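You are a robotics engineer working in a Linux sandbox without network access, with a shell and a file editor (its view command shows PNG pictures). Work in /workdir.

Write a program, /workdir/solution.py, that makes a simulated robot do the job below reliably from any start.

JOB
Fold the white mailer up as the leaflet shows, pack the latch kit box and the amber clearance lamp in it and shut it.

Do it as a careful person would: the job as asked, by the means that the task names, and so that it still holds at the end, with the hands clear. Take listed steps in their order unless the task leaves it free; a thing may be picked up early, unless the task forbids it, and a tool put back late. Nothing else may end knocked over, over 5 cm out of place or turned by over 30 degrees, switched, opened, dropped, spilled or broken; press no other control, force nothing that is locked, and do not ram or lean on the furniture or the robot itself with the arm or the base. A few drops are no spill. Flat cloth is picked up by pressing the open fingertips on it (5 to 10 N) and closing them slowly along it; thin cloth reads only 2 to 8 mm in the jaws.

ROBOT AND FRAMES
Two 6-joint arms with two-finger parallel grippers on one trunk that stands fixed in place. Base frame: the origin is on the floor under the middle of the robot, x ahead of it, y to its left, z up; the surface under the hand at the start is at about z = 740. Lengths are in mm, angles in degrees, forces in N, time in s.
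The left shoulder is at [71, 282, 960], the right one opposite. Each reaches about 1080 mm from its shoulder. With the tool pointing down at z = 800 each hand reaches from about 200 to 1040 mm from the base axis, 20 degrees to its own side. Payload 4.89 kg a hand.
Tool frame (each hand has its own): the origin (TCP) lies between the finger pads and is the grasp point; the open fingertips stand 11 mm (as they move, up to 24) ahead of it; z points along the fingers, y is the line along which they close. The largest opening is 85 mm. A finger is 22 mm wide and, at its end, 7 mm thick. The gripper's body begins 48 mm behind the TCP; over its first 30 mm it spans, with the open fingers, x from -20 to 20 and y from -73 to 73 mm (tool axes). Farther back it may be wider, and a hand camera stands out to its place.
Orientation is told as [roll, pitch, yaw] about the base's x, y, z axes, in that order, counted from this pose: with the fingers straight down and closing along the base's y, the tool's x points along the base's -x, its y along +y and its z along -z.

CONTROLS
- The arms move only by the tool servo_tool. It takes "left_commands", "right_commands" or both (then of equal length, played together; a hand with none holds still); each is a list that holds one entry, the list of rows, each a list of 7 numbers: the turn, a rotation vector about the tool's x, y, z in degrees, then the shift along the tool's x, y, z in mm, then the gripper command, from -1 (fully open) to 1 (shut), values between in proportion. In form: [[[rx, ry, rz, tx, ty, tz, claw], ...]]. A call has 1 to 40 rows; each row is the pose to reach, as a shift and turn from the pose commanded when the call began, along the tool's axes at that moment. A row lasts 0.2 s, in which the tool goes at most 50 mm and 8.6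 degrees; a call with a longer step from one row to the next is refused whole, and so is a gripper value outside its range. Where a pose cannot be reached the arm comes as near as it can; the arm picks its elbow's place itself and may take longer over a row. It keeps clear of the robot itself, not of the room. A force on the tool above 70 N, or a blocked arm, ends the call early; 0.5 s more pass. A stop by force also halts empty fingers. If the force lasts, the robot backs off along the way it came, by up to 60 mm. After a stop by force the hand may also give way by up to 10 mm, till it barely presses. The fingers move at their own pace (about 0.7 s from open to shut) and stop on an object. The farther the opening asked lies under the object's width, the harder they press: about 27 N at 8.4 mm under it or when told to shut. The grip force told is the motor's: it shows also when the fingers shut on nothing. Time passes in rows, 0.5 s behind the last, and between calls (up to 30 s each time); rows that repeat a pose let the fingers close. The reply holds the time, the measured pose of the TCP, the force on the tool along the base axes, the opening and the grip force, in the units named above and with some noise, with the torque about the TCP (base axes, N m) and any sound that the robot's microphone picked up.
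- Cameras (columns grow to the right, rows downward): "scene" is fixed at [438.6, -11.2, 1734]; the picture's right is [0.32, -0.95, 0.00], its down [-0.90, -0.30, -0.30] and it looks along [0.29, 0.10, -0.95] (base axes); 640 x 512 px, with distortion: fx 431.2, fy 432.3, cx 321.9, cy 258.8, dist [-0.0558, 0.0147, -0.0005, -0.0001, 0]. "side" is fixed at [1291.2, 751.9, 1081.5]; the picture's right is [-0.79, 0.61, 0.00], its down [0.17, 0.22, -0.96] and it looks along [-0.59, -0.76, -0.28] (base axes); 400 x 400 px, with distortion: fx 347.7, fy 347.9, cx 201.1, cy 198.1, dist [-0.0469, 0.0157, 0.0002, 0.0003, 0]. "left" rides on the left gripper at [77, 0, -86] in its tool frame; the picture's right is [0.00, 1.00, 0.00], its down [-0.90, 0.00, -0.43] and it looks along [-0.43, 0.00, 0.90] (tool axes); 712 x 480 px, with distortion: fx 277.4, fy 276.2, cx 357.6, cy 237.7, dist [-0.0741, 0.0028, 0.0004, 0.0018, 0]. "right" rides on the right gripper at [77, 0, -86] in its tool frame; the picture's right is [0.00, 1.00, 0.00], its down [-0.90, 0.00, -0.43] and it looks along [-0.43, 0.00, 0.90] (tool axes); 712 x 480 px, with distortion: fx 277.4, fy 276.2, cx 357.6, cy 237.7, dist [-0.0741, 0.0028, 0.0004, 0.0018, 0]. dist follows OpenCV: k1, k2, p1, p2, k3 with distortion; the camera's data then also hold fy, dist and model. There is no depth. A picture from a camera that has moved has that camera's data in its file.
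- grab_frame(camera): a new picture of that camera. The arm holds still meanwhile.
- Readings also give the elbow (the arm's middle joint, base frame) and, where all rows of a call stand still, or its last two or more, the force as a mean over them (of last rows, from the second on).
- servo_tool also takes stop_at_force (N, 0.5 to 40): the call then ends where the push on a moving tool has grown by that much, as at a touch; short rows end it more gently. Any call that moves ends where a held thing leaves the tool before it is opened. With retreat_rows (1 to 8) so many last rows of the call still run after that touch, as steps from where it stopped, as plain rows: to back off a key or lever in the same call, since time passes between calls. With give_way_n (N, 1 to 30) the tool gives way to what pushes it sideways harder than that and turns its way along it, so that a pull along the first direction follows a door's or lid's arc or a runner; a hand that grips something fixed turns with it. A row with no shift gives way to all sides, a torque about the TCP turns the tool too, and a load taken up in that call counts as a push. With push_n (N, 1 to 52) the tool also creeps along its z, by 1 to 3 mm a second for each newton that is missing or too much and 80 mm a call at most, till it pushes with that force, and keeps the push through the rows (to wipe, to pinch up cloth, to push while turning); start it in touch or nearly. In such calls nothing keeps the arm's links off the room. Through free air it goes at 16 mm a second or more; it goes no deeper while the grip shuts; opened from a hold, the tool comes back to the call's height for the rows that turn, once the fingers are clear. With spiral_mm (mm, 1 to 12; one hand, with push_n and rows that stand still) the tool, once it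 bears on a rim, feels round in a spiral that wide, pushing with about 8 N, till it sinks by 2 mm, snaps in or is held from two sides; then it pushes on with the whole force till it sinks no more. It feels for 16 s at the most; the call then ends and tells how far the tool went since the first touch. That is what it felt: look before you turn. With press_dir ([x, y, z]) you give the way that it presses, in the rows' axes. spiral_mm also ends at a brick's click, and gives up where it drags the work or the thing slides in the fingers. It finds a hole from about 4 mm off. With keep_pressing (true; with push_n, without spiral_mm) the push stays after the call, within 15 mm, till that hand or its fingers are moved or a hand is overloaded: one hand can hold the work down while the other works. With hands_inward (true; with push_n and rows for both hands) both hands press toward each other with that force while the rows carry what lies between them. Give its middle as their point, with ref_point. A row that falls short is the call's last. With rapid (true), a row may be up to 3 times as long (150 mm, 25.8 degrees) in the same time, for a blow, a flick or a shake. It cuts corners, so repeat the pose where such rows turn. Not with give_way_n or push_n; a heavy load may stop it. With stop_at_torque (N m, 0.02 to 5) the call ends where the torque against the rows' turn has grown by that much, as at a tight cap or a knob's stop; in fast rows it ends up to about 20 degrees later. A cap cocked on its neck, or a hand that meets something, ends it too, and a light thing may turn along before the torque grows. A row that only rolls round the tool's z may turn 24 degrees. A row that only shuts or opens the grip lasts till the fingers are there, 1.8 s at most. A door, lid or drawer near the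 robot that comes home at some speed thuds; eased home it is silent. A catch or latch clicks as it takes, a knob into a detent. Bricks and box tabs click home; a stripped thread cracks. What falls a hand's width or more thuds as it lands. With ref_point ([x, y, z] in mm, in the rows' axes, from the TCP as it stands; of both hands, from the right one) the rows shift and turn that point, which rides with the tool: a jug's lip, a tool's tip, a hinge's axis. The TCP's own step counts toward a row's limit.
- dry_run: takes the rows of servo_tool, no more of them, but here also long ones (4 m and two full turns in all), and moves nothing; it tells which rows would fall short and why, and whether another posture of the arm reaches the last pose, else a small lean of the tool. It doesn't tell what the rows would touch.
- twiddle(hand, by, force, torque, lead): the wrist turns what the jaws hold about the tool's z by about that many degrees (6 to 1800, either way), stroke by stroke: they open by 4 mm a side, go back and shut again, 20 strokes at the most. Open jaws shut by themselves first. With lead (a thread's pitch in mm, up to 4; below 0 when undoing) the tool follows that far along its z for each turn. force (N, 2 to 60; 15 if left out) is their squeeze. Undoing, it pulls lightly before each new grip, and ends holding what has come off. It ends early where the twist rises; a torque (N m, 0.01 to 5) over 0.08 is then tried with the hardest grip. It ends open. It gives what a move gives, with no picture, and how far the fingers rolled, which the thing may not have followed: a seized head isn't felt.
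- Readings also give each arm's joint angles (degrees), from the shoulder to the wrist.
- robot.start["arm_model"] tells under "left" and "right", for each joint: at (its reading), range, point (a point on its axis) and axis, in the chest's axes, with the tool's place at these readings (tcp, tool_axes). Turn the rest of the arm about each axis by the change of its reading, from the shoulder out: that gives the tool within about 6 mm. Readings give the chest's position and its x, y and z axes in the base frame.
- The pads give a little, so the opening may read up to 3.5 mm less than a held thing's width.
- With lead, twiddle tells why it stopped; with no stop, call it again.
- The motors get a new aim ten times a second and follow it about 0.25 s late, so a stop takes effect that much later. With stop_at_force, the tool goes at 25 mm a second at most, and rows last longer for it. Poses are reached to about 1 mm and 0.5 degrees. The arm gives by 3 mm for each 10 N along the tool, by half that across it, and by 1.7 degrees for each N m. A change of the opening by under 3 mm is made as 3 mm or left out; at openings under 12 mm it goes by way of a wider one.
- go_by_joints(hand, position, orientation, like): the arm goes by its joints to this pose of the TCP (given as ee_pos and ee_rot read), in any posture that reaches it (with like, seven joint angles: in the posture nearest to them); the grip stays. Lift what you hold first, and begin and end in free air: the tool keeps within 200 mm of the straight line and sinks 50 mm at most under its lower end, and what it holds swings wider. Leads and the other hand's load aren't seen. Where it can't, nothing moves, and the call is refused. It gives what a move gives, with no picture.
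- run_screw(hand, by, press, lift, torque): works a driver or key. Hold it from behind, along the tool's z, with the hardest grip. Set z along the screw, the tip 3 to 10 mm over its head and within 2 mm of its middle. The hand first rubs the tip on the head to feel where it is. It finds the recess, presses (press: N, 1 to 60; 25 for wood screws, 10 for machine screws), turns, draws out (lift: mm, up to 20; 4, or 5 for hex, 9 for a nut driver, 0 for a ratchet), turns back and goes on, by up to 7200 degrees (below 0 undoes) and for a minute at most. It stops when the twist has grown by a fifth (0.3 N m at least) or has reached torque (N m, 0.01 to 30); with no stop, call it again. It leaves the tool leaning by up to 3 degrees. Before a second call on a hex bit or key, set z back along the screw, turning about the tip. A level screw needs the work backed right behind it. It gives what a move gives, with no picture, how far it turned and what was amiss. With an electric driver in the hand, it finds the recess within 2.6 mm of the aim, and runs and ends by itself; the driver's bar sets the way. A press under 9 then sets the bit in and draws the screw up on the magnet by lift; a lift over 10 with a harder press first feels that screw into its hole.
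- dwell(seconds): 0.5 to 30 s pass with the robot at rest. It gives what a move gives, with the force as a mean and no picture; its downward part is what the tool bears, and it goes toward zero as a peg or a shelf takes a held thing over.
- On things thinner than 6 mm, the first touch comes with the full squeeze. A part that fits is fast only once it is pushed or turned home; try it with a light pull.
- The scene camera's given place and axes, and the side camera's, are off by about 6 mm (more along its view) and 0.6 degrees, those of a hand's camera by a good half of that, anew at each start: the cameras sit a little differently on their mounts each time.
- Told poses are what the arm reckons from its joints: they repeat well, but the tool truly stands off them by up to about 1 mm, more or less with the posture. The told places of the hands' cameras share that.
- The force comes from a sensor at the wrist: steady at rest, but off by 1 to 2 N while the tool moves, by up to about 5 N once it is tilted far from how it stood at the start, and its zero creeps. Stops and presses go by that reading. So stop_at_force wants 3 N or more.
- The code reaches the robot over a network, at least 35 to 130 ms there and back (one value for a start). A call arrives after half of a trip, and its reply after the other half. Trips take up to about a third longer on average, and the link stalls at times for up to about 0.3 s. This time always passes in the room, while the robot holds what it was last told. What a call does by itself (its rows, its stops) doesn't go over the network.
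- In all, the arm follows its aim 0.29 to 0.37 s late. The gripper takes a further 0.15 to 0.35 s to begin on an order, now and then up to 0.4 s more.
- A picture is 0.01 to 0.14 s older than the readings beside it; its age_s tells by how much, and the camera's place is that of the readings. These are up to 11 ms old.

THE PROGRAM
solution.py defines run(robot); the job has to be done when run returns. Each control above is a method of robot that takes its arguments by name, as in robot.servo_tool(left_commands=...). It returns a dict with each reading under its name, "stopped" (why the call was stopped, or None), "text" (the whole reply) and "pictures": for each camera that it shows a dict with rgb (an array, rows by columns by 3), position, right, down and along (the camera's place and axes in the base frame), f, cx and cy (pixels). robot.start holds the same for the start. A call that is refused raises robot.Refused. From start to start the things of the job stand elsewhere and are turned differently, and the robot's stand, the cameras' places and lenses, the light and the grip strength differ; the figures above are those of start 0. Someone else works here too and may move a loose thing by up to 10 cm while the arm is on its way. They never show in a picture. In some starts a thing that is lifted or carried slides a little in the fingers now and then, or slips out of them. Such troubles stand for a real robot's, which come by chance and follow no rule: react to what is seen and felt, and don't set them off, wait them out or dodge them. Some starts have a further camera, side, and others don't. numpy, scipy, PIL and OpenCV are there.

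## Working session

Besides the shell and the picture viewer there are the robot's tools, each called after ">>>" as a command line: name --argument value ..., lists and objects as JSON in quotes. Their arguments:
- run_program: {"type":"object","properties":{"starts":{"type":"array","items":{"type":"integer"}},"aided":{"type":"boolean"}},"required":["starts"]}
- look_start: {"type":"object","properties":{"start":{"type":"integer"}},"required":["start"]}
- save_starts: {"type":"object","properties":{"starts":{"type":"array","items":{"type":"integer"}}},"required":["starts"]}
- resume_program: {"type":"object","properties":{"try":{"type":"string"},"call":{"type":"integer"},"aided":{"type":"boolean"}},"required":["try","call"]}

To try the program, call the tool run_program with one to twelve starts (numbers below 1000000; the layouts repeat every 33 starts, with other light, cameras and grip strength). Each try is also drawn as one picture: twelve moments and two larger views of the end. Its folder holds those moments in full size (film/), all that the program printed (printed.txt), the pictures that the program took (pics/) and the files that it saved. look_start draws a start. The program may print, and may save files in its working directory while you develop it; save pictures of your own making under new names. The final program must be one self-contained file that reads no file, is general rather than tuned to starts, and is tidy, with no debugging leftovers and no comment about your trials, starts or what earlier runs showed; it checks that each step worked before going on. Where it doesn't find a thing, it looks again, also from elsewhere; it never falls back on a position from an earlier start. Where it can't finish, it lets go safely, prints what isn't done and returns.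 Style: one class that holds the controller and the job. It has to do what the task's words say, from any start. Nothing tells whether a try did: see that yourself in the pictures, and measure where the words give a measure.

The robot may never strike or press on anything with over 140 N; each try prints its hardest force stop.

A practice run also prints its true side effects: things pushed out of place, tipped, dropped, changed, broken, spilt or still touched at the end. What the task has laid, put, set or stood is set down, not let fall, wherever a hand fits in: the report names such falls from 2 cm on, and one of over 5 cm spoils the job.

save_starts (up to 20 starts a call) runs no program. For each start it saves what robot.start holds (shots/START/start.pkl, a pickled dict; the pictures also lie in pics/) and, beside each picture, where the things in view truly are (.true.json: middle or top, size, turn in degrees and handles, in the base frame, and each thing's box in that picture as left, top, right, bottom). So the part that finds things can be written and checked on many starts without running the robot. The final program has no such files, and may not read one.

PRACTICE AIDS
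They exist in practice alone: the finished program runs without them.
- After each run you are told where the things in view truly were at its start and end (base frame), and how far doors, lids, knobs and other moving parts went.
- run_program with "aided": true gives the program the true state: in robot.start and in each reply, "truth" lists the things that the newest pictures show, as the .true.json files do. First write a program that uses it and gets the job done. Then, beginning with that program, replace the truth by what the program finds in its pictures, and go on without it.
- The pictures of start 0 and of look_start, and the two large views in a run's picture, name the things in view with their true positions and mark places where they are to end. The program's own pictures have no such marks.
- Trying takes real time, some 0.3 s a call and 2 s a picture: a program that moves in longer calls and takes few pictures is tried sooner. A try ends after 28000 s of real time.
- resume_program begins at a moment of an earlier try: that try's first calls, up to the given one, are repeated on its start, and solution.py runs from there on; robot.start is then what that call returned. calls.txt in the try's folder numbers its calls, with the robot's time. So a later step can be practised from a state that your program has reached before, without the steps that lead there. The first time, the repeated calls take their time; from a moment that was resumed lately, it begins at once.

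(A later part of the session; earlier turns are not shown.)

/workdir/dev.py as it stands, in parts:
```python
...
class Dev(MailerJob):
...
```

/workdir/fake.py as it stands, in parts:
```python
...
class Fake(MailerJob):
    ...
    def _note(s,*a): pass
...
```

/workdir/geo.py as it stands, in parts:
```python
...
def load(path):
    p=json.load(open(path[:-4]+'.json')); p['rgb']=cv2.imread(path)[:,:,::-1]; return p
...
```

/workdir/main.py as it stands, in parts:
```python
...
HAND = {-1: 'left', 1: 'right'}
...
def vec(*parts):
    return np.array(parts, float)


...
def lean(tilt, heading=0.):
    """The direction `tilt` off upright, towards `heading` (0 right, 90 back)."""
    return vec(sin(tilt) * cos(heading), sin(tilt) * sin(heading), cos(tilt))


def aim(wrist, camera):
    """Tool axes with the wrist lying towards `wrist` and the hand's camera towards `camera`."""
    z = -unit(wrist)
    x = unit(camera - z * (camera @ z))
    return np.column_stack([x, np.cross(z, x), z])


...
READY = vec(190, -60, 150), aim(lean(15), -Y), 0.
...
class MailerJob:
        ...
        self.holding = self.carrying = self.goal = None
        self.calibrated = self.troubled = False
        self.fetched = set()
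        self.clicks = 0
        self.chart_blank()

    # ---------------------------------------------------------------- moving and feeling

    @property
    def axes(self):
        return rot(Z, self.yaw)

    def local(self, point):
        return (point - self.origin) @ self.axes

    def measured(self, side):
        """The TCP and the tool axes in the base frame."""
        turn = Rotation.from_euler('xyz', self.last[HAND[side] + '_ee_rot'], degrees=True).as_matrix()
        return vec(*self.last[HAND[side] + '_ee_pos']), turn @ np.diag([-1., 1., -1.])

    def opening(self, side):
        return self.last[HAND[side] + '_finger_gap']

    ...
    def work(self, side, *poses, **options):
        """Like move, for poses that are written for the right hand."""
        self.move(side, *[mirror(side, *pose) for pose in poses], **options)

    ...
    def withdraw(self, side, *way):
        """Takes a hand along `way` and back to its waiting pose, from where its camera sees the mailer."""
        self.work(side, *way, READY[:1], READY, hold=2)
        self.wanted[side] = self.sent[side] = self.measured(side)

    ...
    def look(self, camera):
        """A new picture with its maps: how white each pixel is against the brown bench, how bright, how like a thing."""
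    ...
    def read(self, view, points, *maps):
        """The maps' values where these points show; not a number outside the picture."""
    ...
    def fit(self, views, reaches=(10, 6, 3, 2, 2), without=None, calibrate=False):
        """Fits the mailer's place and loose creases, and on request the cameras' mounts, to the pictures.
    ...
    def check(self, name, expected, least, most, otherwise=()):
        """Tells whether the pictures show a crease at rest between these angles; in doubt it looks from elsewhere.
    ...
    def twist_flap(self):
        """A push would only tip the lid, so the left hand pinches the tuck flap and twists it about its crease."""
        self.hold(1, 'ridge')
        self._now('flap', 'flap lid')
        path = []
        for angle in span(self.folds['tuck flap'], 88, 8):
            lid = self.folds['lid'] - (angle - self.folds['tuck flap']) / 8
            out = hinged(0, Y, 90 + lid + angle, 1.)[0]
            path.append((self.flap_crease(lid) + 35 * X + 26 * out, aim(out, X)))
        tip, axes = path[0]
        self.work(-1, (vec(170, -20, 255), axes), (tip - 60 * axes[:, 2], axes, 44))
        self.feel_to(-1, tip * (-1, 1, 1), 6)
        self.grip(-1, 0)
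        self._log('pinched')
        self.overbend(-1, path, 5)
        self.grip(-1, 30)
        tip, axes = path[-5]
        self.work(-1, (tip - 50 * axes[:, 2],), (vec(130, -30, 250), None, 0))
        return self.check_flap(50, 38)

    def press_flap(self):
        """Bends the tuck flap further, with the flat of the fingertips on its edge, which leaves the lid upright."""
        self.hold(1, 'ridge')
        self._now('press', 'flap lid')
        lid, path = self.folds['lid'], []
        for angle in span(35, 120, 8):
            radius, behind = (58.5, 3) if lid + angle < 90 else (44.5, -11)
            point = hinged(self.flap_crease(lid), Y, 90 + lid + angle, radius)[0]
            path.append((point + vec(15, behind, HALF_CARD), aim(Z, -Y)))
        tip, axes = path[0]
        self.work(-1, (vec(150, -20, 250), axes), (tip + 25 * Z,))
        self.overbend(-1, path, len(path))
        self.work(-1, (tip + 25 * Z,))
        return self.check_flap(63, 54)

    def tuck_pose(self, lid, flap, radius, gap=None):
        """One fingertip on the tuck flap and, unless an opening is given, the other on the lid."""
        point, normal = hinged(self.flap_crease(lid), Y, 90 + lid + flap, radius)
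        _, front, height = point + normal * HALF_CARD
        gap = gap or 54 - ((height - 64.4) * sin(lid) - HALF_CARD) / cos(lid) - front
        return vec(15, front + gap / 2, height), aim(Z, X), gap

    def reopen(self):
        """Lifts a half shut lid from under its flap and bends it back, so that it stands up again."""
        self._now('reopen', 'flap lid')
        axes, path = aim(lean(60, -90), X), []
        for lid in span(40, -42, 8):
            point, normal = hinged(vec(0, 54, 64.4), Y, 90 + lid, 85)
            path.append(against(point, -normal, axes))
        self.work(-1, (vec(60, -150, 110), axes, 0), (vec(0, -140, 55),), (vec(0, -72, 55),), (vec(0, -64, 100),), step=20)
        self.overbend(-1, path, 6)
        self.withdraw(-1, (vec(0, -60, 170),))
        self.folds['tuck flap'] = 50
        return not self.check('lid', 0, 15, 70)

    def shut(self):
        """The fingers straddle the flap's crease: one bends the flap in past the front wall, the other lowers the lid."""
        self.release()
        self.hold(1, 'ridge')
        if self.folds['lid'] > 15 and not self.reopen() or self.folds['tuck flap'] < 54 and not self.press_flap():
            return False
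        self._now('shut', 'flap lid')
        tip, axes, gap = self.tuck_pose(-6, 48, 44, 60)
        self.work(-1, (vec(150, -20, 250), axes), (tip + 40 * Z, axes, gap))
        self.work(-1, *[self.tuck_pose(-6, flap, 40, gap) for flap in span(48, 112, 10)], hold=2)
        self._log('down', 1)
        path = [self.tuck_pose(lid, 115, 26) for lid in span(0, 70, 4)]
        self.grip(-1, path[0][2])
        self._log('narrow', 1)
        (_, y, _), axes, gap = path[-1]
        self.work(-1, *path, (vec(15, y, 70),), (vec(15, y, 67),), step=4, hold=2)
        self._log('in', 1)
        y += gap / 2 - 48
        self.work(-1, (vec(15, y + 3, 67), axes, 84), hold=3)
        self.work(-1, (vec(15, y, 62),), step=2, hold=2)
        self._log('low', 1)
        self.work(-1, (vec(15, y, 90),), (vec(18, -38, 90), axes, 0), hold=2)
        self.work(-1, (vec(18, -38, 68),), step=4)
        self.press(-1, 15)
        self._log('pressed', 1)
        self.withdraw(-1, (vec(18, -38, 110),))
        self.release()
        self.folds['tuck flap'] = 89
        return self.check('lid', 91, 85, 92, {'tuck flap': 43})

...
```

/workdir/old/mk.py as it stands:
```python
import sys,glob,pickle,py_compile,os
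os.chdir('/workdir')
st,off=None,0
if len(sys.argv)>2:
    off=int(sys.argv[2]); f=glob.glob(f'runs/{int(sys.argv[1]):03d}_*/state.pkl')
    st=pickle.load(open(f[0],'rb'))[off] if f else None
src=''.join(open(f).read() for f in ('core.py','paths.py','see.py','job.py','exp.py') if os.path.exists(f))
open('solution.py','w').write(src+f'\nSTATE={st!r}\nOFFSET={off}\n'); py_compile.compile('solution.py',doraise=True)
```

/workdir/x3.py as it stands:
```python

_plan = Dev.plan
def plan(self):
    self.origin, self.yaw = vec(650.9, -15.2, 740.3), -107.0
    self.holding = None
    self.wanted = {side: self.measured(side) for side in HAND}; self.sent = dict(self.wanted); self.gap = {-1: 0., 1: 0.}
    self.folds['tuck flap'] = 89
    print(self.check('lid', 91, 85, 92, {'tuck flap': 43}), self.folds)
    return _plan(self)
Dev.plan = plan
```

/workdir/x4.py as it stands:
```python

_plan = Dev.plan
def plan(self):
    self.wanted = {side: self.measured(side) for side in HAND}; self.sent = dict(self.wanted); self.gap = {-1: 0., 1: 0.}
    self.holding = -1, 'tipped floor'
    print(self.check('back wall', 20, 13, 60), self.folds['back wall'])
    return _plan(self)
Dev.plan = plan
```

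View /workdir/v/a.png

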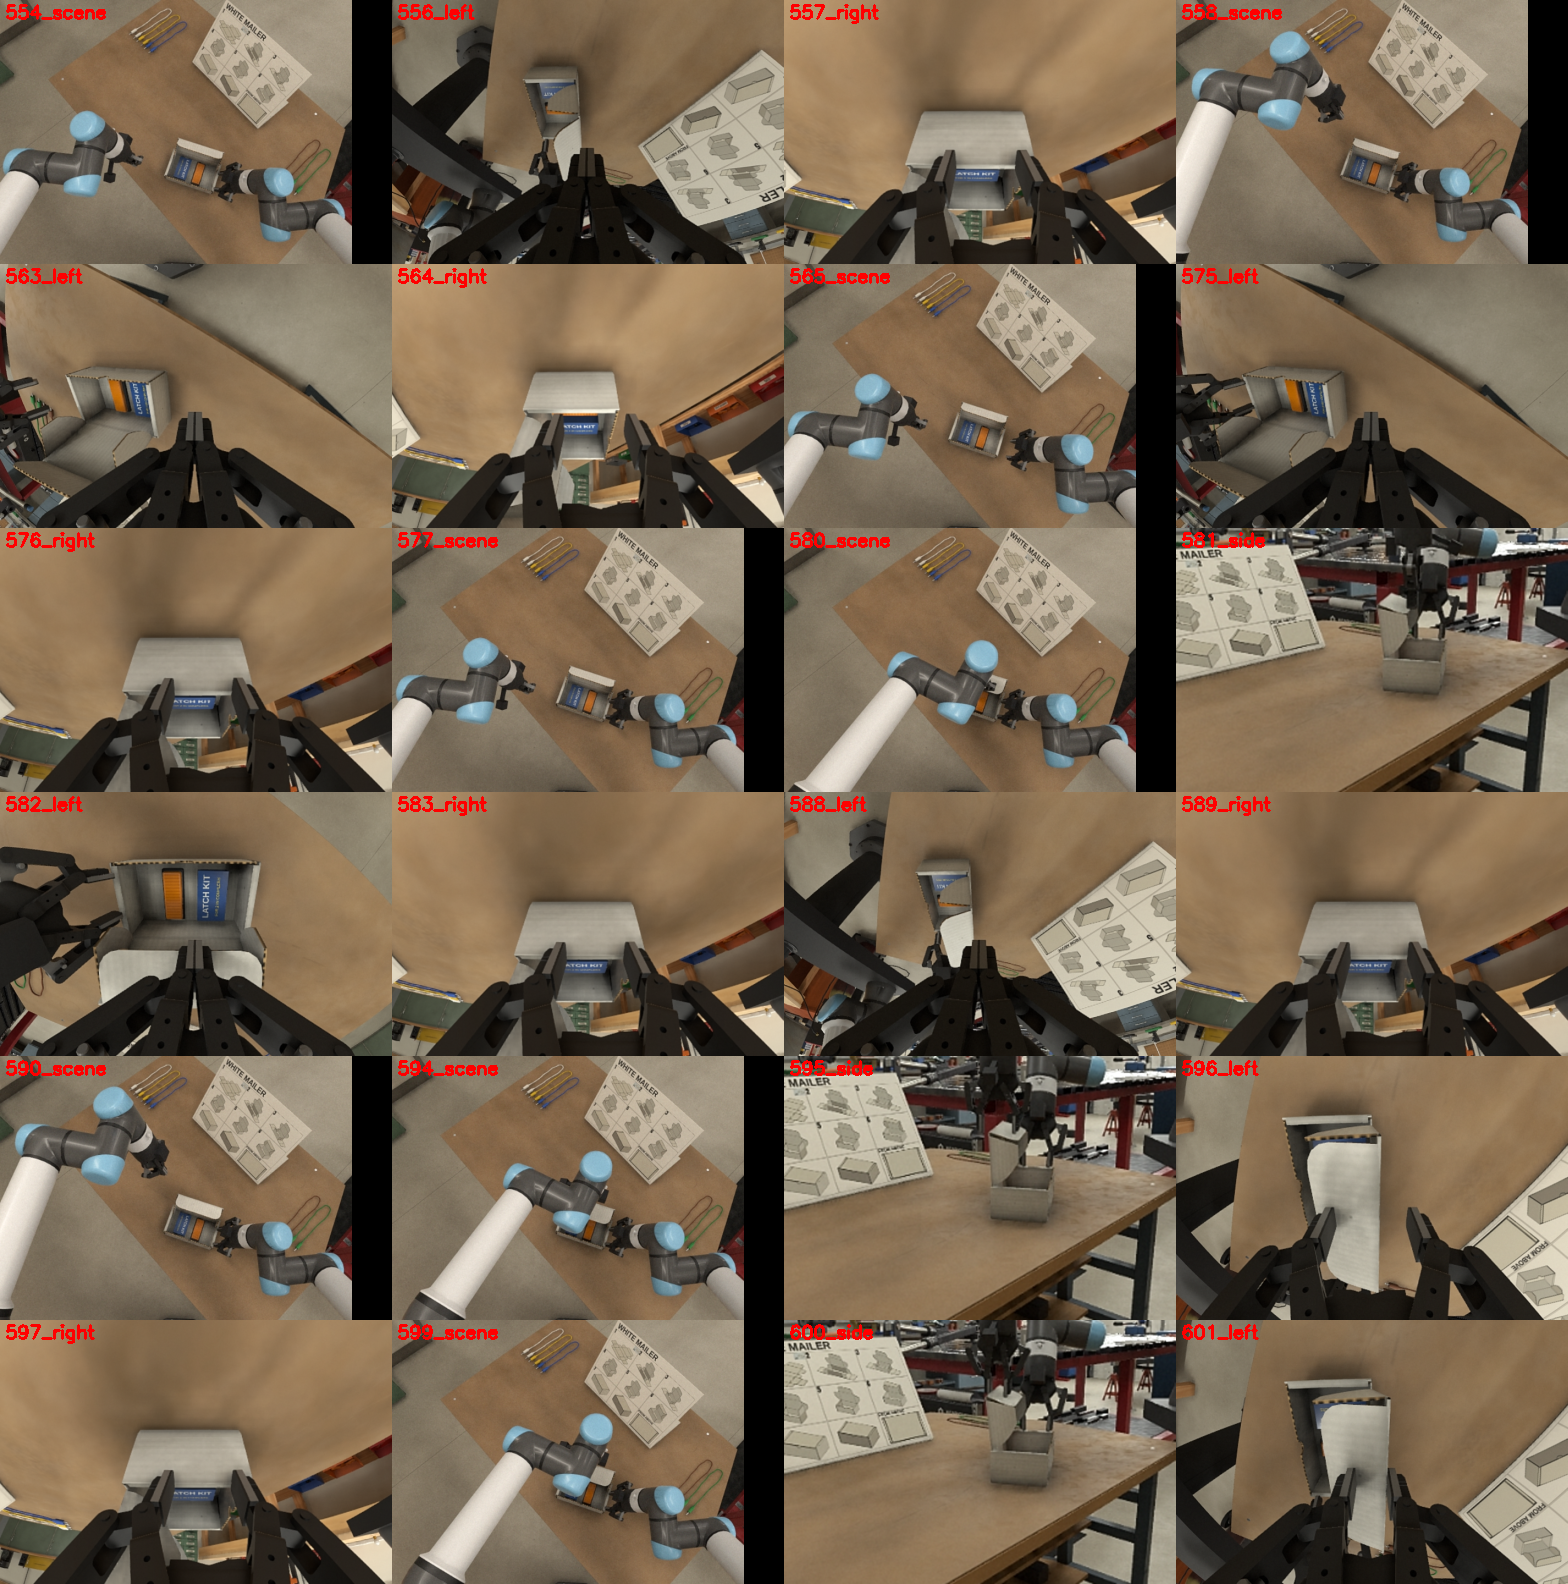

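```bash
cd /workdir && sed -i 's/self.check_flap(63, 54)/self.check_flap(69, 56)/; s/self.check(.tuck flap., expected, least, 80)/self.check('"'"'tuck flap'"'"', expected, least, 85)/; s/self.folds\[.tuck flap.\] < 54/self.folds['"'"'tuck flap'"'"'] < 56/' main.py && grep -n "check_flap\|< 56\|least, 85" main.py && python3 mk.py 48/5 "shut" to="shut" tries=2 x=x3.py
```

```text
1040:    def check_flap(self, expected, least):
1043:        bent = self.check('tuck flap', expected, least, 85)
1065:        return self.check_flap(50, 38)
1080:        return self.check_flap(69, 56)
1106:        if self.folds['lid'] > 15 and not self.reopen() or self.folds['tuck flap'] < 56 and not self.press_flap():
resume 048_start5 498 shut the lid
```

>>> resume_program --try "048_start5" --call 535 --aided true

```text
start 5: the program ran to its end; ended at 1251 s after 103 calls; force stops 0; side effects: ml box right side is still touched; ml box right roll is still touched; picture: runs/056_start5/film.png
truly, at the start (base frame, mm): white mailer middle [750.0, 62.0, 741.0], turned -152.0 degrees; latch kit box middle [987.0, 317.0, 749.0], turned -139.0 degrees; white mailer inside top [752.0, 58.0, 743.0], turned -152.0 degrees; amber clearance lamp middle [558.0, -171.0, 749.0], turned -153.0 degrees; white mailer right lid wing middle [736.0, -137.0, 741.0], turned to 0.0 degrees (shut 90.0, open 0.0); white mailer right back ear middle [689.0, -66.0, 741.0], turned to 0.0 degrees (shut 90.0, open 0.0); white mailer right inner wall middle [578.0, -29.0, 741.0], turned to 0.0 degrees (shut 90.0, open 0.0); white mailer right wall top middle [608.0, -13.0, 741.0], turned to 0.0 degrees (shut 90.0, open 0.0); white mailer right outer wall middle [639.0, 3.0, 741.0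], turned to -0.0 degrees (shut 90.0, open 0.0); white mailer lid middle [829.0, -88.0, 741.0], turned to -0.0 degrees (shut 90.0, open 0.0); white mailer back wall middle [790.0, -14.0, 741.0], turned to -0.0 degrees (shut 90.0, open 0.0); white mailer tuck flap middle [867.0, -159.0, 741.0], turned to -0.0 degrees (shut 90.0, open 0.0); brown bullet plug middle [656.0, -372.0, 746.0], turned 45.0 degrees; white mailer right front ear middle [610.0, 83.0, 741.0], turned to -0.0 degrees (shut 90.0, open 0.0); white mailer front wall middle [710.0, 137.0, 741.0], turned to 0.0 degrees (shut 90.0, open 0.0); white mailer left front ear middle [811.0, 190.0, 741.0], turned to -0.0 degrees (shut 90.0, open 0.0)
truly, at the end (base frame, mm): white mailer middle [659.0, -13.0, 741.0], turned -109.0 degrees; latch kit box middle [674.0, 25.0, 752.0], turned 161.0 degrees; white mailer inside top [662.0, -14.0, 743.0], turned -109.0 degrees; amber clearance lamp middle [654.0, -36.0, 752.0], turned 161.0 degrees; white mailer right wall top middle [629.0, -97.0, 804.0], turned to 92.7 degrees (shut 90.0, open 0.0); white mailer right outer wall middle [628.0, -101.0, 773.0], turned to 90.4 degrees (shut 90.0, open 0.0); white mailer right inner wall middle [631.0, -94.0, 773.0], turned to 86.7 degrees (shut 90.0, open 0.0); white mailer right lid wing middle [667.0, -101.0, 859.0], turned to 93.4 degrees (shut 90.0, open 0.0); white mailer right back ear middle [658.0, -108.0, 772.0], turned to 90.0 degrees (shut 90.0, open 0.0); white mailer front wall middle [608.0, 5.0, 773.0], turned to 90.5 degrees (shut 90.0, open 0.0); white mailer lid middle [715.0, -32.0, 857.0], turned to -5.0 degrees (shut 90.0, open 0.0); white mailer back wall middle [710.0, -30.0, 773.0], turned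 to 89.4 degrees (shut 90.0, open 0.0); white mailer tuck flap middle [699.0, -27.0, 926.0], turned to 56.4 degrees (shut 90.0, open 0.0); white mailer left lid wing middle [720.0, 51.0, 859.0], turned to 93.8 degrees (shut 90.0, open 0.0); white mailer left wall top middle [688.0, 73.0, 804.0], turned to 91.8 degrees (shut 90.0, open 0.0); white mailer left front ear middle [660.0, 82.0, 771.0], turned to 89.5 degrees (shut 90.0, open 0.0)
truly, parts that move: white mailer right lid wing turns from 90 (shut) to 0 (open) degrees: 0 at the start, 0 to 93.5 on the way, 93.4 at the end; white mailer right back ear turns from 90 (shut) to 0 (open) degrees: 0 at the start, 0 to 90 on the way, 90 at the end; white mailer right inner wall turns from 90 (shut) to 0 (open) degrees: 0 at the start, 0 to 86.7 on the way, 86.7 at the end; white mailer right wall top turns from 90 (shut) to 0 (open) degrees: 0 at the start, 0 to 93 on the way, 92.7 at the end; white mailer right outer wall turns from 90 (shut) to 0 (open) degrees: -0 at the start, -0 to 90.4 on the way, 90.4 at the end; white mailer lid turns from 90 (shut) to 0 (open) degrees: -0 at the start, -38.6 to 88.1 on the way, -5 at the end; white mailer back wall turns from 90 (shut) to 0 (open) degrees: -0 at the start, -0 to 91.2 on the way, 89.4 at the end; white mailer tuck flap turns from 90 (shut) to 0 (open) degrees: -0 at the start, -0 to 115.2 on the way, 56.4 at the end
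  FAILED shut ()
  FAILED shut ()
Not done: shut the lid
```

```bash
cd /workdir && cat runs/056_start5/dev.txt | grep -v "left the tool" | cut -c1-200; python3 mk.py 48/22 "raise the back" to="bend the front" tries=2 x=x4.py
```

```text
   scan lid: 59.7 lead -68 true 54.7 Bwall=90/87 lid=55/91 Tflap=43/89
   scan lid: 59.7 lead -109 true 54.7 Bwall=90/87 lid=55/91 Tflap=43/89
   scan lid: 59.7 lead -148 true 54.7 Bwall=90/87 lid=55/91 Tflap=43/89
False {'floor': 0.0, 'front wall': np.float64(90.54888270964672), 'back wall': np.float64(90.24577065496331), 'lid': np.float64(54.36599060835629), 'tuck flap': np.float64(43.15247990833506), 'left fr
== shut the lid #507 t=1028
   held r [ 95.  -13.5  62.2] F[ 5.5 -4.1 25.1] g51.2 
   over l [  0.2 108.4 129.2] F[-1.8 -0.4  2.1] g0.0 r [ 96.3 -15.2  62.1] F[ 4.9 -3.4 24.1] g51.5 
   scan lid: 0.0 lead -31 true -5.0 lid=-5/0 Tflap=53/50
   scan lid: 0.0 lead -64 true -4.9 lid=-5/0 Tflap=53/50
   down l [-15.5  56.2 163.4] F[-0.5 -1.8  8.1] g61.4 r [ 96.4 -15.5  61.9] F[ 3.3 -1.6 23.3] g51.5 
   narrow l [-15.6  56.8 163.6] F[-0.3 -0.7  8.6] g25.9 r [ 96.4 -15.5  61.9] F[ 3.1 -1.6 23.4] g51.5 
   in l [-16.4  -7.8  71.1] F[ -4.  -11.9  10.5] g76.8 r [ 96.7 -14.3  61.4] F[ 3.5  2.1 20.7] g51.2 
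   low l [-15.6 -13.2  66.8] F[-3.2  2.3  8.2] g82.9 r [ 96.8 -14.2  61.2] F[ 4.   1.7 21.1] g51.5 
   pressed l [-18.2 -37.2  68.2] F[-2.2 -4.6 18.8] g0.0 r [ 96.8 -14.   60.7] F[ 3.7  2.9 18.9] g51.5 
   fit [658.2 -14.4] -108.7 moved [-1.6  5.  -2.1] n 249/1 sd 0.28 ERR [-0.9 -0.1] -0.1
   scan lid: 59.7 lead -138 true 54.1 Bwall=90/87 lid=54/91 Tflap=48/89
   scan lid: 59.7 lead -215 true 54.1 Bwall=90/87 lid=54/91 Tflap=48/89
   scan lid: 59.7 lead -289 true 54.1 Bwall=90/87 lid=54/91 Tflap=48/89
  FAILED shut ()
   held r [ 94.3 -13.2  63. ] F[ 7.5 -0.9 23.3] g51.2 
   over l [  0.5 108.2 129.3] F[-2.1 -0.9  1.3] g0.0 r [ 95.2 -11.5  63. ] F[ 5.4 -1.2 23.5] g51.2 
   scan lid: 0.0 lead -26 true -5.1 lid=-5/0 Tflap=56/50
   scan lid: 0.0 lead -44 true -5.1 lid=-5/0 Tflap=56/50
   over l [-14.6  -0.8 145.6] F[-0.5  0.3 -0.6] g0.0 r [ 95.1 -11.6  62.8] F[ 4.7 -1.  23.5] g51.2 
   scan tuck flap: 5.0 lead -54 true 56.4 Bwall=89/87 lid=-5/4 Tflap=56/69
   scan tuck flap: 5.0 lead -68 true 56.4 Bwall=89/87 lid=-5/4 Tflap=56/69
  FAILED shut ()
Not done: shut the lid
== END #601 t=1251
resume 048_start22 69 raise the back wall
```

>>> resume_program --try "048_start22" --call 112 --aided true

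```text
start 22: the program ran to its end; ended at 352 s after 92 calls; force stops 0; side effects: ml box is still touched; picture: runs/057_start22/film.png
truly, at the start (base frame, mm): white mailer middle [793.0, 167.0, 741.0], turned -145.0 degrees; latch kit box middle [1063.0, 346.0, 749.0], turned -121.0 degrees; white mailer inside top [795.0, 163.0, 743.0], turned -145.0 degrees; amber clearance lamp middle [589.0, -37.0, 749.0], turned -138.0 degrees; white mailer right inner wall middle [633.0, 56.0, 741.0], turned to 0.0 degrees (shut 90.0, open 0.0); white mailer right front ear middle [651.0, 171.0, 741.0], turned to -0.0 degrees (shut 90.0, open 0.0); white mailer right wall top middle [661.0, 75.0, 741.0], turned to 0.0 degrees (shut 90.0, open 0.0); brown bullet plug middle [727.0, -301.0, 746.0], turned 45.0 degrees; brown bullet plug middle [704.0, -324.0, 746.0], turned 45.0 degrees; white mailer front wall middle [744.0, 237.0, 741.0], turned to 0.0 degrees (shut 90.0, open 0.0); green bullet plug middle [688.0, -340.0, 746.0], turned 45.0 degrees; green bullet plug middle [665.0, -363.0, 746.0], turned 45.0 degrees; white mailer right back ear middle [747.0, 33.0, 741.0], turned to 0.0 degrees (shut 90.0, open 0.0); white mailer right outer wall middle [690.0, 95.0, 741.0], turned to -0.0 degrees (shut 90.0, open 0.0); white mailer right lid wing middle [803.0, -33.0, 741.0], turned to 0.0 degrees (shut 90.0, open 0.0); white mailer left front ear middle [838.0, 301.0, 741.0], turned to -0.0 degrees (shut 90.0, open 0.0)
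truly, at the end (base frame, mm): white mailer middle [647.0, -9.0, 741.0], turned -105.0 degrees; latch kit box middle [1063.0, 346.0, 749.0], turned -121.0 degrees; white mailer inside top [651.0, -10.0, 743.0], turned -105.0 degrees; amber clearance lamp middle [413.0, -120.0, 749.0], turned -140.0 degrees; white mailer left outer wall middle [680.0, 112.0, 742.0], turned to 0.2 degrees (shut 90.0, open 0.0); white mailer left front ear middle [598.0, 122.0, 755.0], turned to 0.2 degrees (shut 90.0, open 0.0); white mailer front wall middle [568.0, 13.0, 755.0], turned to 25.7 degrees (shut 90.0, open 0.0); white mailer back wall middle [698.0, -23.0, 773.0], turned to 91.5 degrees (shut 90.0, open 0.0); white mailer left back ear middle [740.0, 80.0, 772.0], turned to -34.3 degrees (shut 90.0, open 0.0); white mailer left wall top middle [689.0, 146.0, 742.0], turned to 0.2 degrees (shut 90.0, open 0.0); white mailer left lid wing middle [733.0, 77.0, 856.0], turned to 0.1 degrees (shut 90.0, open 0.0); white mailer lid middle [705.0, -24.0, 856.0], turned to -10.3 degrees (shut 90.0, open 0.0); white mailer left inner wall middle [698.0, 179.0, 742.0], turned to -0.0 degrees (shut 90.0, open 0.0); white mailer right lid wing middle [677.0, -126.0, 857.0], turned to 1.4 degrees (shut 90.0, open 0.0); white mailer right front ear middle [539.0, -97.0, 755.0], turned to 0.3 degrees (shut 90.0, open 0.0); white mailer right inner wall middle [597.0, -196.0, 742.0], turned to -0.0 degrees (shut 90.0, open 0.0)
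truly, parts that move: white mailer right inner wall turns from 90 (shut) to 0 (open) degrees: 0 at the start, 0 to 0 on the way, -0 at the end; white mailer right front ear turns from 90 (shut) to 0 (open) degrees: -0 at the start, -0 to 0.4 on the way, 0.3 at the end; white mailer right wall top turns from 90 (shut) to 0 (open) degrees: 0 at the start, -0.1 to 0 on the way, -0.1 at the end; white mailer front wall turns from 90 (shut) to 0 (open) degrees: 0 at the start, -0.2 to 58 on the way, 25.7 at the end; white mailer right back ear turns from 90 (shut) to 0 (open) degrees: 0 at the start, -63.5 to 0.3 on the way, -34.3 at the end; white mailer right outer wall turns from 90 (shut) to 0 (open) degrees: -0 at the start, -0 to 2.7 on the way, 0.4 at the end; white mailer right lid wing turns from 90 (shut) to 0 (open) degrees: 0 at the start, -0.1 to 1.5 on the way, 1.4 at the end; white mailer left front ear turns from 90 (shut) to 0 (open) degrees: -0 at the start, -0 to 0.2 on the way, 0.2 at the end
The mailer is folded, packed and shut.
```

```bash
cd /workdir && cat runs/057_start22/dev.txt | grep -v "left the tool" | cut -c1-200; echo; grep -v "left the tool" runs/048_start22/dev.txt | sed -n '/raise the back/,$p' | cut -c1-200 | head -40
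```

```text
   scan back wall: 5.0 lead -181 true 5.8 Bwall=6/20
   scan back wall: 5.0 lead -327 true 5.8 Bwall=6/20
False 5.912671719156135
== raise the back wall #75 t=188
   held r [40.8 88.2  9. ] F[ 2.2 -2.4 22.6] g0.0 
   edge 5.0 0.0 5.9
   edge l [ -35.  -128.     5.3] F[ -3.8 -10.    0.7] g0.0 r [40.9 88.6  8.9] F[ 1.4  1.6 21.8] g0.0 
   arc l [-34.6 -49.3 129.1] F[ 1.  -2.9  1.9] g0.0 r [41.1 89.5  9. ] F[ 0.8  4.6 21.6] g0.0 
   scan back wall: 20.0 lead 193 true 21.4 
   over l [  1.3 -42.4   6.6] F[-1.  -1.6 23.6] g0.0 r [50.  13.3 28.7] F[ 0.3  7.2 21.8] g0.0 
   scan back wall: 90.0 lead 206 true 92.1 Bwall=92/88 LBear=-34/-23 lid=-10/-5 RBear=-34/-23
== bend the front wall #125 t=294
   held l [-45.5 -14.6  10.1] F[  1.6 -10.9  34.4] g0.0 
   edge -3.8 0.0 0.0
   edge l [-45.8 -13.5  10. ] F[ 1.2 -5.2 32.5] g0.0 r [ -23.6 -119.9   -0.1] F[  1.8 -11.1   3.8] g0.0 
   arc l [-46.2 -12.1  10. ] F[ 0.7 -1.  33.3] g0.0 r [-23.1 -88.2  53. ] F[ 2.9 -9.6  7.7] g0.0 
   fit [647.   -8.6] -105.1 moved [-0.7  3.6  0.4] n 446/6 sd 0.23 ERR [-0.4 -0.1] 0.1
   scan front wall: 25.0 lead 212 true 25.7 
The mailer is folded, packed and shut.
== END #161 t=352

== raise the back wall #69 t=108
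   held r [41.4 88.1  9. ] F[ 1.4 -2.1 23.5] g0.0 
   edge -3.6 0.1
   edge l [ -35.4 -120.     0.5] F[-3.5 -8.3  0. ] g0.0 r [41.5 89.1  8.9] F[ 1.   1.7 22.7] g0.0 
   arc l [-34.5 -40.  141.9] F[ 0.1 -0.8 -0.2] g0.0 r [41.7 90.3  8.6] F[ 1.1  3.8 22.7] g0.0 
   scan back wall: 5.0 lead -182 true 5.8 Bwall=6/20
   scan back wall: 5.0 lead -326 true 5.8 Bwall=6/20
  FAILED raise_back_wall ()
   held r [38.2 87.7  8.7] F[ 1.9 -2.1 21.2] g0.0 
   edge 4.5 0.0
   edge l [ -35.8 -128.    -0.1] F[-2.7 -9.2  1.6] g0.0 r [38.4 88.   8.9] F[ 1.5  1.7 20.5] g0.0 
   arc l [-34.9 -47.  141.7] F[ 1.1 -0.1 -0.1] g0.0 r [38.3 88.6  9. ] F[ 1.1  2.2 20.7] g0.0 
   scan back wall: 5.0 lead -224 true 5.8 Bwall=6/20
   scan back wall: 5.0 lead -374 true 5.8 Bwall=6/20
  FAILED raise_back_wall ()
   held r [40.1 88.5  8.9] F[ 2.  -1.8 21.7] g0.0 
   edge 3.9 -0.1
   edge l [ -35.6 -127.6    0. ] F[ -3.  -11.4   0.8] g0.0 r [40.4 89.8  9. ] F[ 1.7  4.2 19.8] g0.0 
   arc l [-34.8 -46.8 141.7] F[-0.  -0.7  0.3] g0.0 r [40.5 90.2  9. ] F[ 1.5  4.6 19.7] g0.0 
   scan back wall: 7.5 lead -187 true 7.5 Bwall=8/20
   scan back wall: 5.0 lead -316 true 7.5 Bwall=8/20
  FAILED raise_back_wall ()
   held r [39.6 88.5  8.9] F[ 1.6 -1.4 21.2] g0.0 
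   edge 4.3 -0.3
   edge l [ -35.8 -127.5    0. ] F[-1.9 -9.4  2.9] g0.0 r [40.1 88.6  8.9] F[ 1.   1.5 20.2] g0.0 
   arc l [-34.7 -48.  141.1] F[ 0.4 -0.7 -0.2] g0.0 r [40.  88.9  8.9] F[ 1.   1.9 20.4] g0.0 
   scan back wall: 5.0 lead -226 true 5.8 Bwall=6/20
   scan back wall: 5.0 lead -377 true 5.8 Bwall=6/20
  FAILED raise_back_wall ()
Not done: raise the back wall, bend the front wall, raise the front wall, fold the right back ear, fold the right front ear, fold the left back ear, fold the left front ear, square the front wall, squ
== END #245 t=418
```

```bash
cd /workdir && python3 - <<'E'
s=open('main.py').read()
s=s.replace('''    def check_flap(self, expected, least):
''','''    @property
    def lid_lean(self):
        """How far the lid would be turned forward on an upright back wall, with the flap's crease where it is."""
        return self.folds['lid'] + 1.6 * (self.folds['back wall'] - 90)

    def check_flap(self, expected, least):
''')
s=s.replace("lid = self.folds['lid'] - (angle - self.folds['tuck flap']) / 8","lid = self.lid_lean - (angle - self.folds['tuck flap']) / 8")
s=s.replace("lid, path = self.folds['lid'], []","lid, path = self.lid_lean, []")
s=s.replace('''        self.withdraw(-1, (vec(0, -60, 170),))
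        self.folds['tuck flap'] = 50
        return not self.check('lid', 0, 15, 70)
''','''        self.work(-1, (vec(0, -60, 170),), (vec(130, -60, 220), READY[1]))
        self.folds['lid'] = -5
        return self.check_flap(50, 38)
''')
s=s.replace('''        if self.folds['lid'] > 15 and not self.reopen() or self.folds['tuck flap'] < 56 and not self.press_flap():
            return False
''','''        if self.folds['lid'] > 15 and not self.reopen() or self.folds['tuck flap'] < 60 and not self.press_flap():
            return False
''')
s=s.replace('''        tip, axes, gap = self.tuck_pose(-6, 48, 44, 60)
''','''        tip, axes, gap = self.tuck_pose(self.lid_lean, 48, 44, 60)
''')
s=s.replace("self.tuck_pose(-6, flap, 40, gap)","self.tuck_pose(self.lid_lean, flap, 40, gap)")
s=s.replace("self.check_flap(69, 56)","self.check_flap(69, 60)")
s=s.replace('''        bent = self.check('tuck flap', expected, least, 85)
''','''        bent = self.check('tuck flap', expected, least, 85)
        self._note('lean', self.lid_lean, self.folds['tuck flap'], self.T.get('lid', {}).get('now', 0) + 1.6 * (self.T.get('back wall', {}).get('now', 90) - 90))
''')
open('main.py','w').write(s)
E
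python3 mk.py 48/5 "shut" to="shut" tries=2 x=x3.py
```

```text
resume 048_start5 498 shut the lid
```

>>> resume_program --try "048_start5" --call 535 --aided true

```text
start 5: the program ran to its end; ended at 1228 s after 97 calls; force stops 0; side effects: none; picture: runs/058_start5/film.png
truly, at the start (base frame, mm): white mailer middle [750.0, 62.0, 741.0], turned -152.0 degrees; latch kit box middle [987.0, 317.0, 749.0], turned -139.0 degrees; white mailer inside top [752.0, 58.0, 743.0], turned -152.0 degrees; amber clearance lamp middle [558.0, -171.0, 749.0], turned -153.0 degrees; white mailer right lid wing middle [736.0, -137.0, 741.0], turned to 0.0 degrees (shut 90.0, open 0.0); white mailer right back ear middle [689.0, -66.0, 741.0], turned to 0.0 degrees (shut 90.0, open 0.0); white mailer right inner wall middle [578.0, -29.0, 741.0], turned to 0.0 degrees (shut 90.0, open 0.0); white mailer right wall top middle [608.0, -13.0, 741.0], turned to 0.0 degrees (shut 90.0, open 0.0); white mailer right outer wall middle [639.0, 3.0, 741.0], turned to -0.0 degrees (shut 90.0, open 0.0); white mailer lid middle [829.0, -88.0, 741.0], turned to -0.0 degrees (shut 90.0, open 0.0); white mailer back wall middle [790.0, -14.0, 741.0], turned to -0.0 degrees (shut 90.0, open 0.0); white mailer tuck flap middle [867.0, -159.0, 741.0], turned to -0.0 degrees (shut 90.0, open 0.0); brown bullet plug middle [656.0, -372.0, 746.0], turned 45.0 degrees; white mailer right front ear middle [610.0, 83.0, 741.0], turned to -0.0 degrees (shut 90.0, open 0.0); white mailer front wall middle [710.0, 137.0, 741.0], turned to 0.0 degrees (shut 90.0, open 0.0); white mailer left front ear middle [811.0, 190.0, 741.0], turned to -0.0 degrees (shut 90.0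, open 0.0)
truly, at the end (base frame, mm): white mailer right wall top middle [632.0, -98.0, 804.0], turned to 92.6 degrees (shut 90.0, open 0.0); white mailer left wall top middle [682.0, 75.0, 804.0], turned to 92.0 degrees (shut 90.0, open 0.0); white mailer right outer wall middle [631.0, -101.0, 773.0], turned to 89.6 degrees (shut 90.0, open 0.0); white mailer left outer wall middle [683.0, 79.0, 773.0], turned to 89.6 degrees (shut 90.0, open 0.0); white mailer right lid wing middle [636.0, -89.0, 779.0], turned to 93.4 degrees (shut 90.0, open 0.0); white mailer right inner wall middle [633.0, -94.0, 773.0], turned to 86.8 degrees (shut 90.0, open 0.0); white mailer left lid wing middle [681.0, 66.0, 779.0], turned to 93.8 degrees (shut 90.0, open 0.0); white mailer left inner wall middle [681.0, 72.0, 773.0], turned to 87.3 degrees (shut 90.0, open 0.0); white mailer lid middle [658.0, -11.0, 802.0], turned to 91.4 degrees (shut 90.0, open 0.0); white mailer front wall middle [605.0, 4.0, 773.0], turned to 89.4 degrees (shut 90.0, open 0.0); white mailer tuck flap middle [608.0, 3.0, 772.0], turned to 88.1 degrees (shut 90.0, open 0.0); white mailer back wall middle [709.0, -26.0, 773.0], turned to 91.0 degrees (shut 90.0, open 0.0); brown bullet plug middle [656.0, -372.0, 746.0], turned 45.0 degrees; brown bullet plug middle [634.0, -395.0, 746.0], turned 45.0 degrees; green bullet plug middle [617.0, -411.0, 746.0], turned 45.0 degrees; green bullet plug middle [595.0, -433.0, 746.0], turned 45.0 degrees
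truly, parts that move: white mailer right lid wing turns from 90 (shut) to 0 (open) degrees: 0 at the start, 0 to 93.5 on the way, 93.4 at the end; white mailer right back ear turns from 90 (shut) to 0 (open) degrees: 0 at the start, 0 to 0 on the way, 0 at the end; white mailer right inner wall turns from 90 (shut) to 0 (open) degrees: 0 at the start, 0 to 86.8 on the way, 86.8 at the end; white mailer right wall top turns from 90 (shut) to 0 (open) degrees: 0 at the start, 0 to 93 on the way, 92.6 at the end; white mailer right outer wall turns from 90 (shut) to 0 (open) degrees: -0 at the start, -0 to 90.4 on the way, 89.6 at the end; white mailer lid turns from 90 (shut) to 0 (open) degrees: -0 at the start, -36.7 to 91.5 on the way, 91.4 at the end; white mailer back wall turns from 90 (shut) to 0 (open) degrees: -0 at the start, -0 to 91.2 on the way, 91 at the end; white mailer tuck flap turns from 90 (shut) to 0 (open) degrees: -0 at the start, -0 to 119 on the way, 88.1 at the end
  FAILED shut ()
The mailer is folded, packed and shut.
```

```bash
cd /workdir && cat runs/058_start5/dev.txt | grep -v "left the tool" | cut -c1-200 | tail -n +5
```

```text
== shut the lid #507 t=1028
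   held r [ 95.5 -13.7  63.5] F[ 6.7 -4.9 22.9] g49.3 
   over l [  1.  106.8 129.9] F[-1.2 -1.6  1.3] g0.0 r [ 96.  -14.4  63.8] F[ 5.7 -3.2 22.5] g48.6 
   scan tuck flap: 57.5 lead 25 true 52.8 Tflap=53/50
   lean -7.0 52.3 -6.6
   over l [-14.8  13.8 153. ] F[-0.5 -0.7  2.2] g0.0 r [ 97.  -15.   63.7] F[ 3.6 -0.3 21.8] g48.6 
   scan tuck flap: 27.5 lead -20 true 69.9 
   scan tuck flap: 30.0 lead -1 true 69.9 
   lean -7.2 31.7 -5.9
  FAILED shut ()
   held r [ 94.  -12.9  62.5] F[ 6.6 -2.4 23.4] g49.6 
   fit [655.7 -12.1] -106.2 moved [-3.1  2.1  0.4] n 481/1 sd 0.20 ERR [-0.1 -0.3] 0.0
   over l [-14.9  12.6 152.3] F[-0.5 -0.9  1.4] g0.0 r [ 96.8 -15.8  62.5] F[ 5.7 -2.2 23.1] g49.6 
   scan tuck flap: 72.5 lead 15 true 70.5 
   lean -4.8 70.8 -4.5
   down l [-14.7  54.3 159.5] F[-0.2 -0.8  2.2] g60.2 r [ 97.6 -16.   62.3] F[ 2.1 -1.2 21.3] g49.3 
   narrow l [-15.   54.  158.9] F[-0.4 -1.   0.4] g25.9 r [ 97.6 -16.   62.3] F[ 2.4 -1.4 21.4] g49.3 
   in l [-14.7  -3.   73.5] F[-0.5  2.3 10.6] g76.8 r [ 97.7 -15.9  62.2] F[ 2.4 -1.  20.8] g49.3 
   low l [-14.7 -15.   66.1] F[-1.   2.   5.8] g86.1 r [ 97.7 -15.9  62.1] F[ 2.5 -0.9 21. ] g49.3 
   pressed l [-18.1 -37.6  61.3] F[-2.1 -1.9 14.3] g0.0 r [ 97.7 -15.9  62.1] F[ 2.4 -0.4 20.2] g49.3 
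   scan lid: 92.0 lead 145 true 91.4 Bwall=91/88
The mailer is folded, packed and shut.
== END #595 t=1227
```

```bash
cd /workdir && python3 - <<'E'
import pickle,numpy as np
np.set_printoptions(precision=0,suppress=True,linewidth=200)
for r in ('055_start5','058_start5'):
  L=pickle.load(open(f'runs/{r}/log.pkl','rb'))
  k=-1
  for e in L:
    if e['kind']=='fit': k+=1
    elif 'flap' in e['name']: print(r,k,e['scores']-e['scores'].min())
E
python3 show.py 58 6 true nofit
```

```text
055_start5 0 [  9.  12.   7.   0.   0.   8.  14.  17.  30.  53.  65.  66.  66.  61.  53.  48.  47.  46.  52.  64.  80.  97. 104. 102.  92.  78.  70.  68.  68.  68.  70.  73.  75.]
055_start5 4 [ 11.  14.   8.   0.   2.  12.  17.  19.  32.  55.  66.  71.  76.  71.  65.  65.  67.  68.  68.  67.  69.  71.  73.  77.  83.  87.  90.  96. 104. 108. 109. 109. 108.]
058_start5 4 [ 10.  12.   6.   0.   3.  12.  17.  19.  32.  55.  66.  75.  88.  88.  82.  79.  76.  73.  72.  75.  84.  96. 108. 113. 108.  94.  80.  77.  78.  79.  79.  81.  83.  84.  84.]
058_start5 6 [14. 14.  9.  0.  0.  8. 13. 17. 32. 53. 63. 64. 57. 44. 36. 35. 34. 31. 30. 29. 29. 28. 26. 26. 29. 33. 35. 38. 41. 43. 44. 43. 41. 39. 39.]
058_start5 6 [13. 14.  8.  0.  0.  9. 16. 20. 35. 58. 70. 76. 82. 73. 52. 42. 40. 38. 36. 36. 35. 34. 33. 33. 36. 41. 45. 52. 61. 73. 81. 74. 59. 48. 43.]
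058_start5 10 [  2.   3.   0.   3.  13.  18.  19.  32.  54.  64.  74.  88.  88.  82.  81.  79.  77.  75.  74.  73.  73.  76.  80.  84.  89.  94.  98. 101. 103. 103. 102.  99.  95.  93.  92.]
14 fits; truth [ 653.   -14.6 -106.7] {'right wall top': 92.7, 'right outer wall': 90.4, 'right inner wall': 86.6, 'right wing': 93.5, 'front wall': 90.5, 'lid': -4.8, 'back wall': 89.2, 'tuck flap': 69.9, 'left wing': 93.9, 'left wall top': 92.3, 'left inner wall': 87.1, 'left front ear': 89.5} 
model {'front wall': np.float64(91.03351156557785), 'back wall': np.float64(87.17034317703043), 'lid': np.float64(-2.49633396380438), 'tuck flap': 69, 'left front ear': 89.5, 'left back ear': 89.5, 'left outer wall': 89.6, 'left wall top': 92.7, 'left inner wall': 86.7, 'left wing': np.float64(92.68040326811864), 'right front ear': 89.5, 'right back ear': 89.5, 'right outer wall': 89.6, 'right wall top': 92.7, 'right inner wall': 86.7, 'right wing': np.float64(93.9350228920202)}
```

View /workdir/v/a.png

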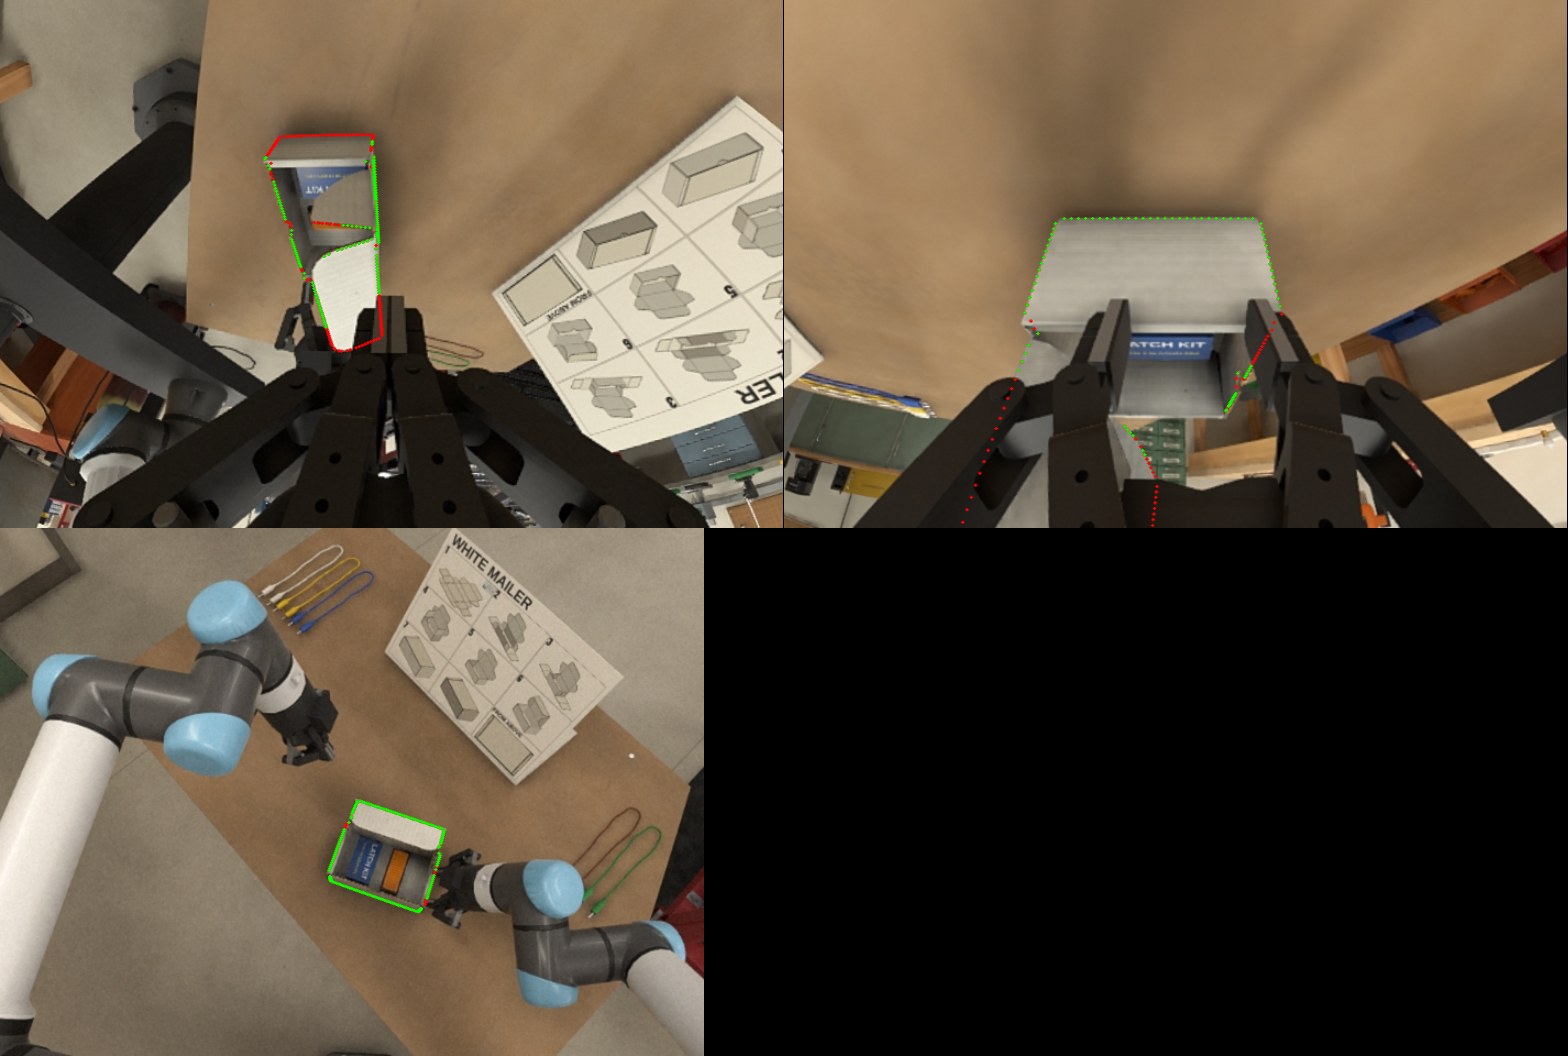

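```bash
cd /workdir && cat > x6.py <<'E'

POSTS = [(vec(130, 80, 280), aim(lean(20), X)), (vec(110, 130, 290), aim(lean(20), X)), (vec(50, 110, 300), aim(lean(5), X)),
         (vec(170, 60, 230), aim(lean(35), X)), (vec(190, 100, 200), aim(lean(45), Z)), (vec(150, 30, 300), aim(lean(15), -Y)), (vec(200, 40, 190), aim(lean(60), Z))]
def plan(self):
    self.wanted = {side: self.measured(side) for side in HAND}; self.sent = dict(self.wanted)
    def tour():
        self.work(-1, (vec(150, 0, 270), None, 0))
        views = []
        self.T = {}
        for p in POSTS:
            self.work(-1, p, hold=3)
            views.append(self.look('left'))
        self.withdraw(-1)
        self.folds['tuck flap'] = self.T['tuck flap']['now']
        self.fit(views)
        print(self.folds)
        return True
    def press():
        self.check_flap = lambda *a: True
        return self.press_flap()
    return [('tour', tour), ('press', press), ('tour2', tour)]
Dev.plan = plan
E
python3 mk.py 48/5 "shut" to="shut" tries=1 x=x6.py
```

```text
resume 048_start5 498 shut the lid
```

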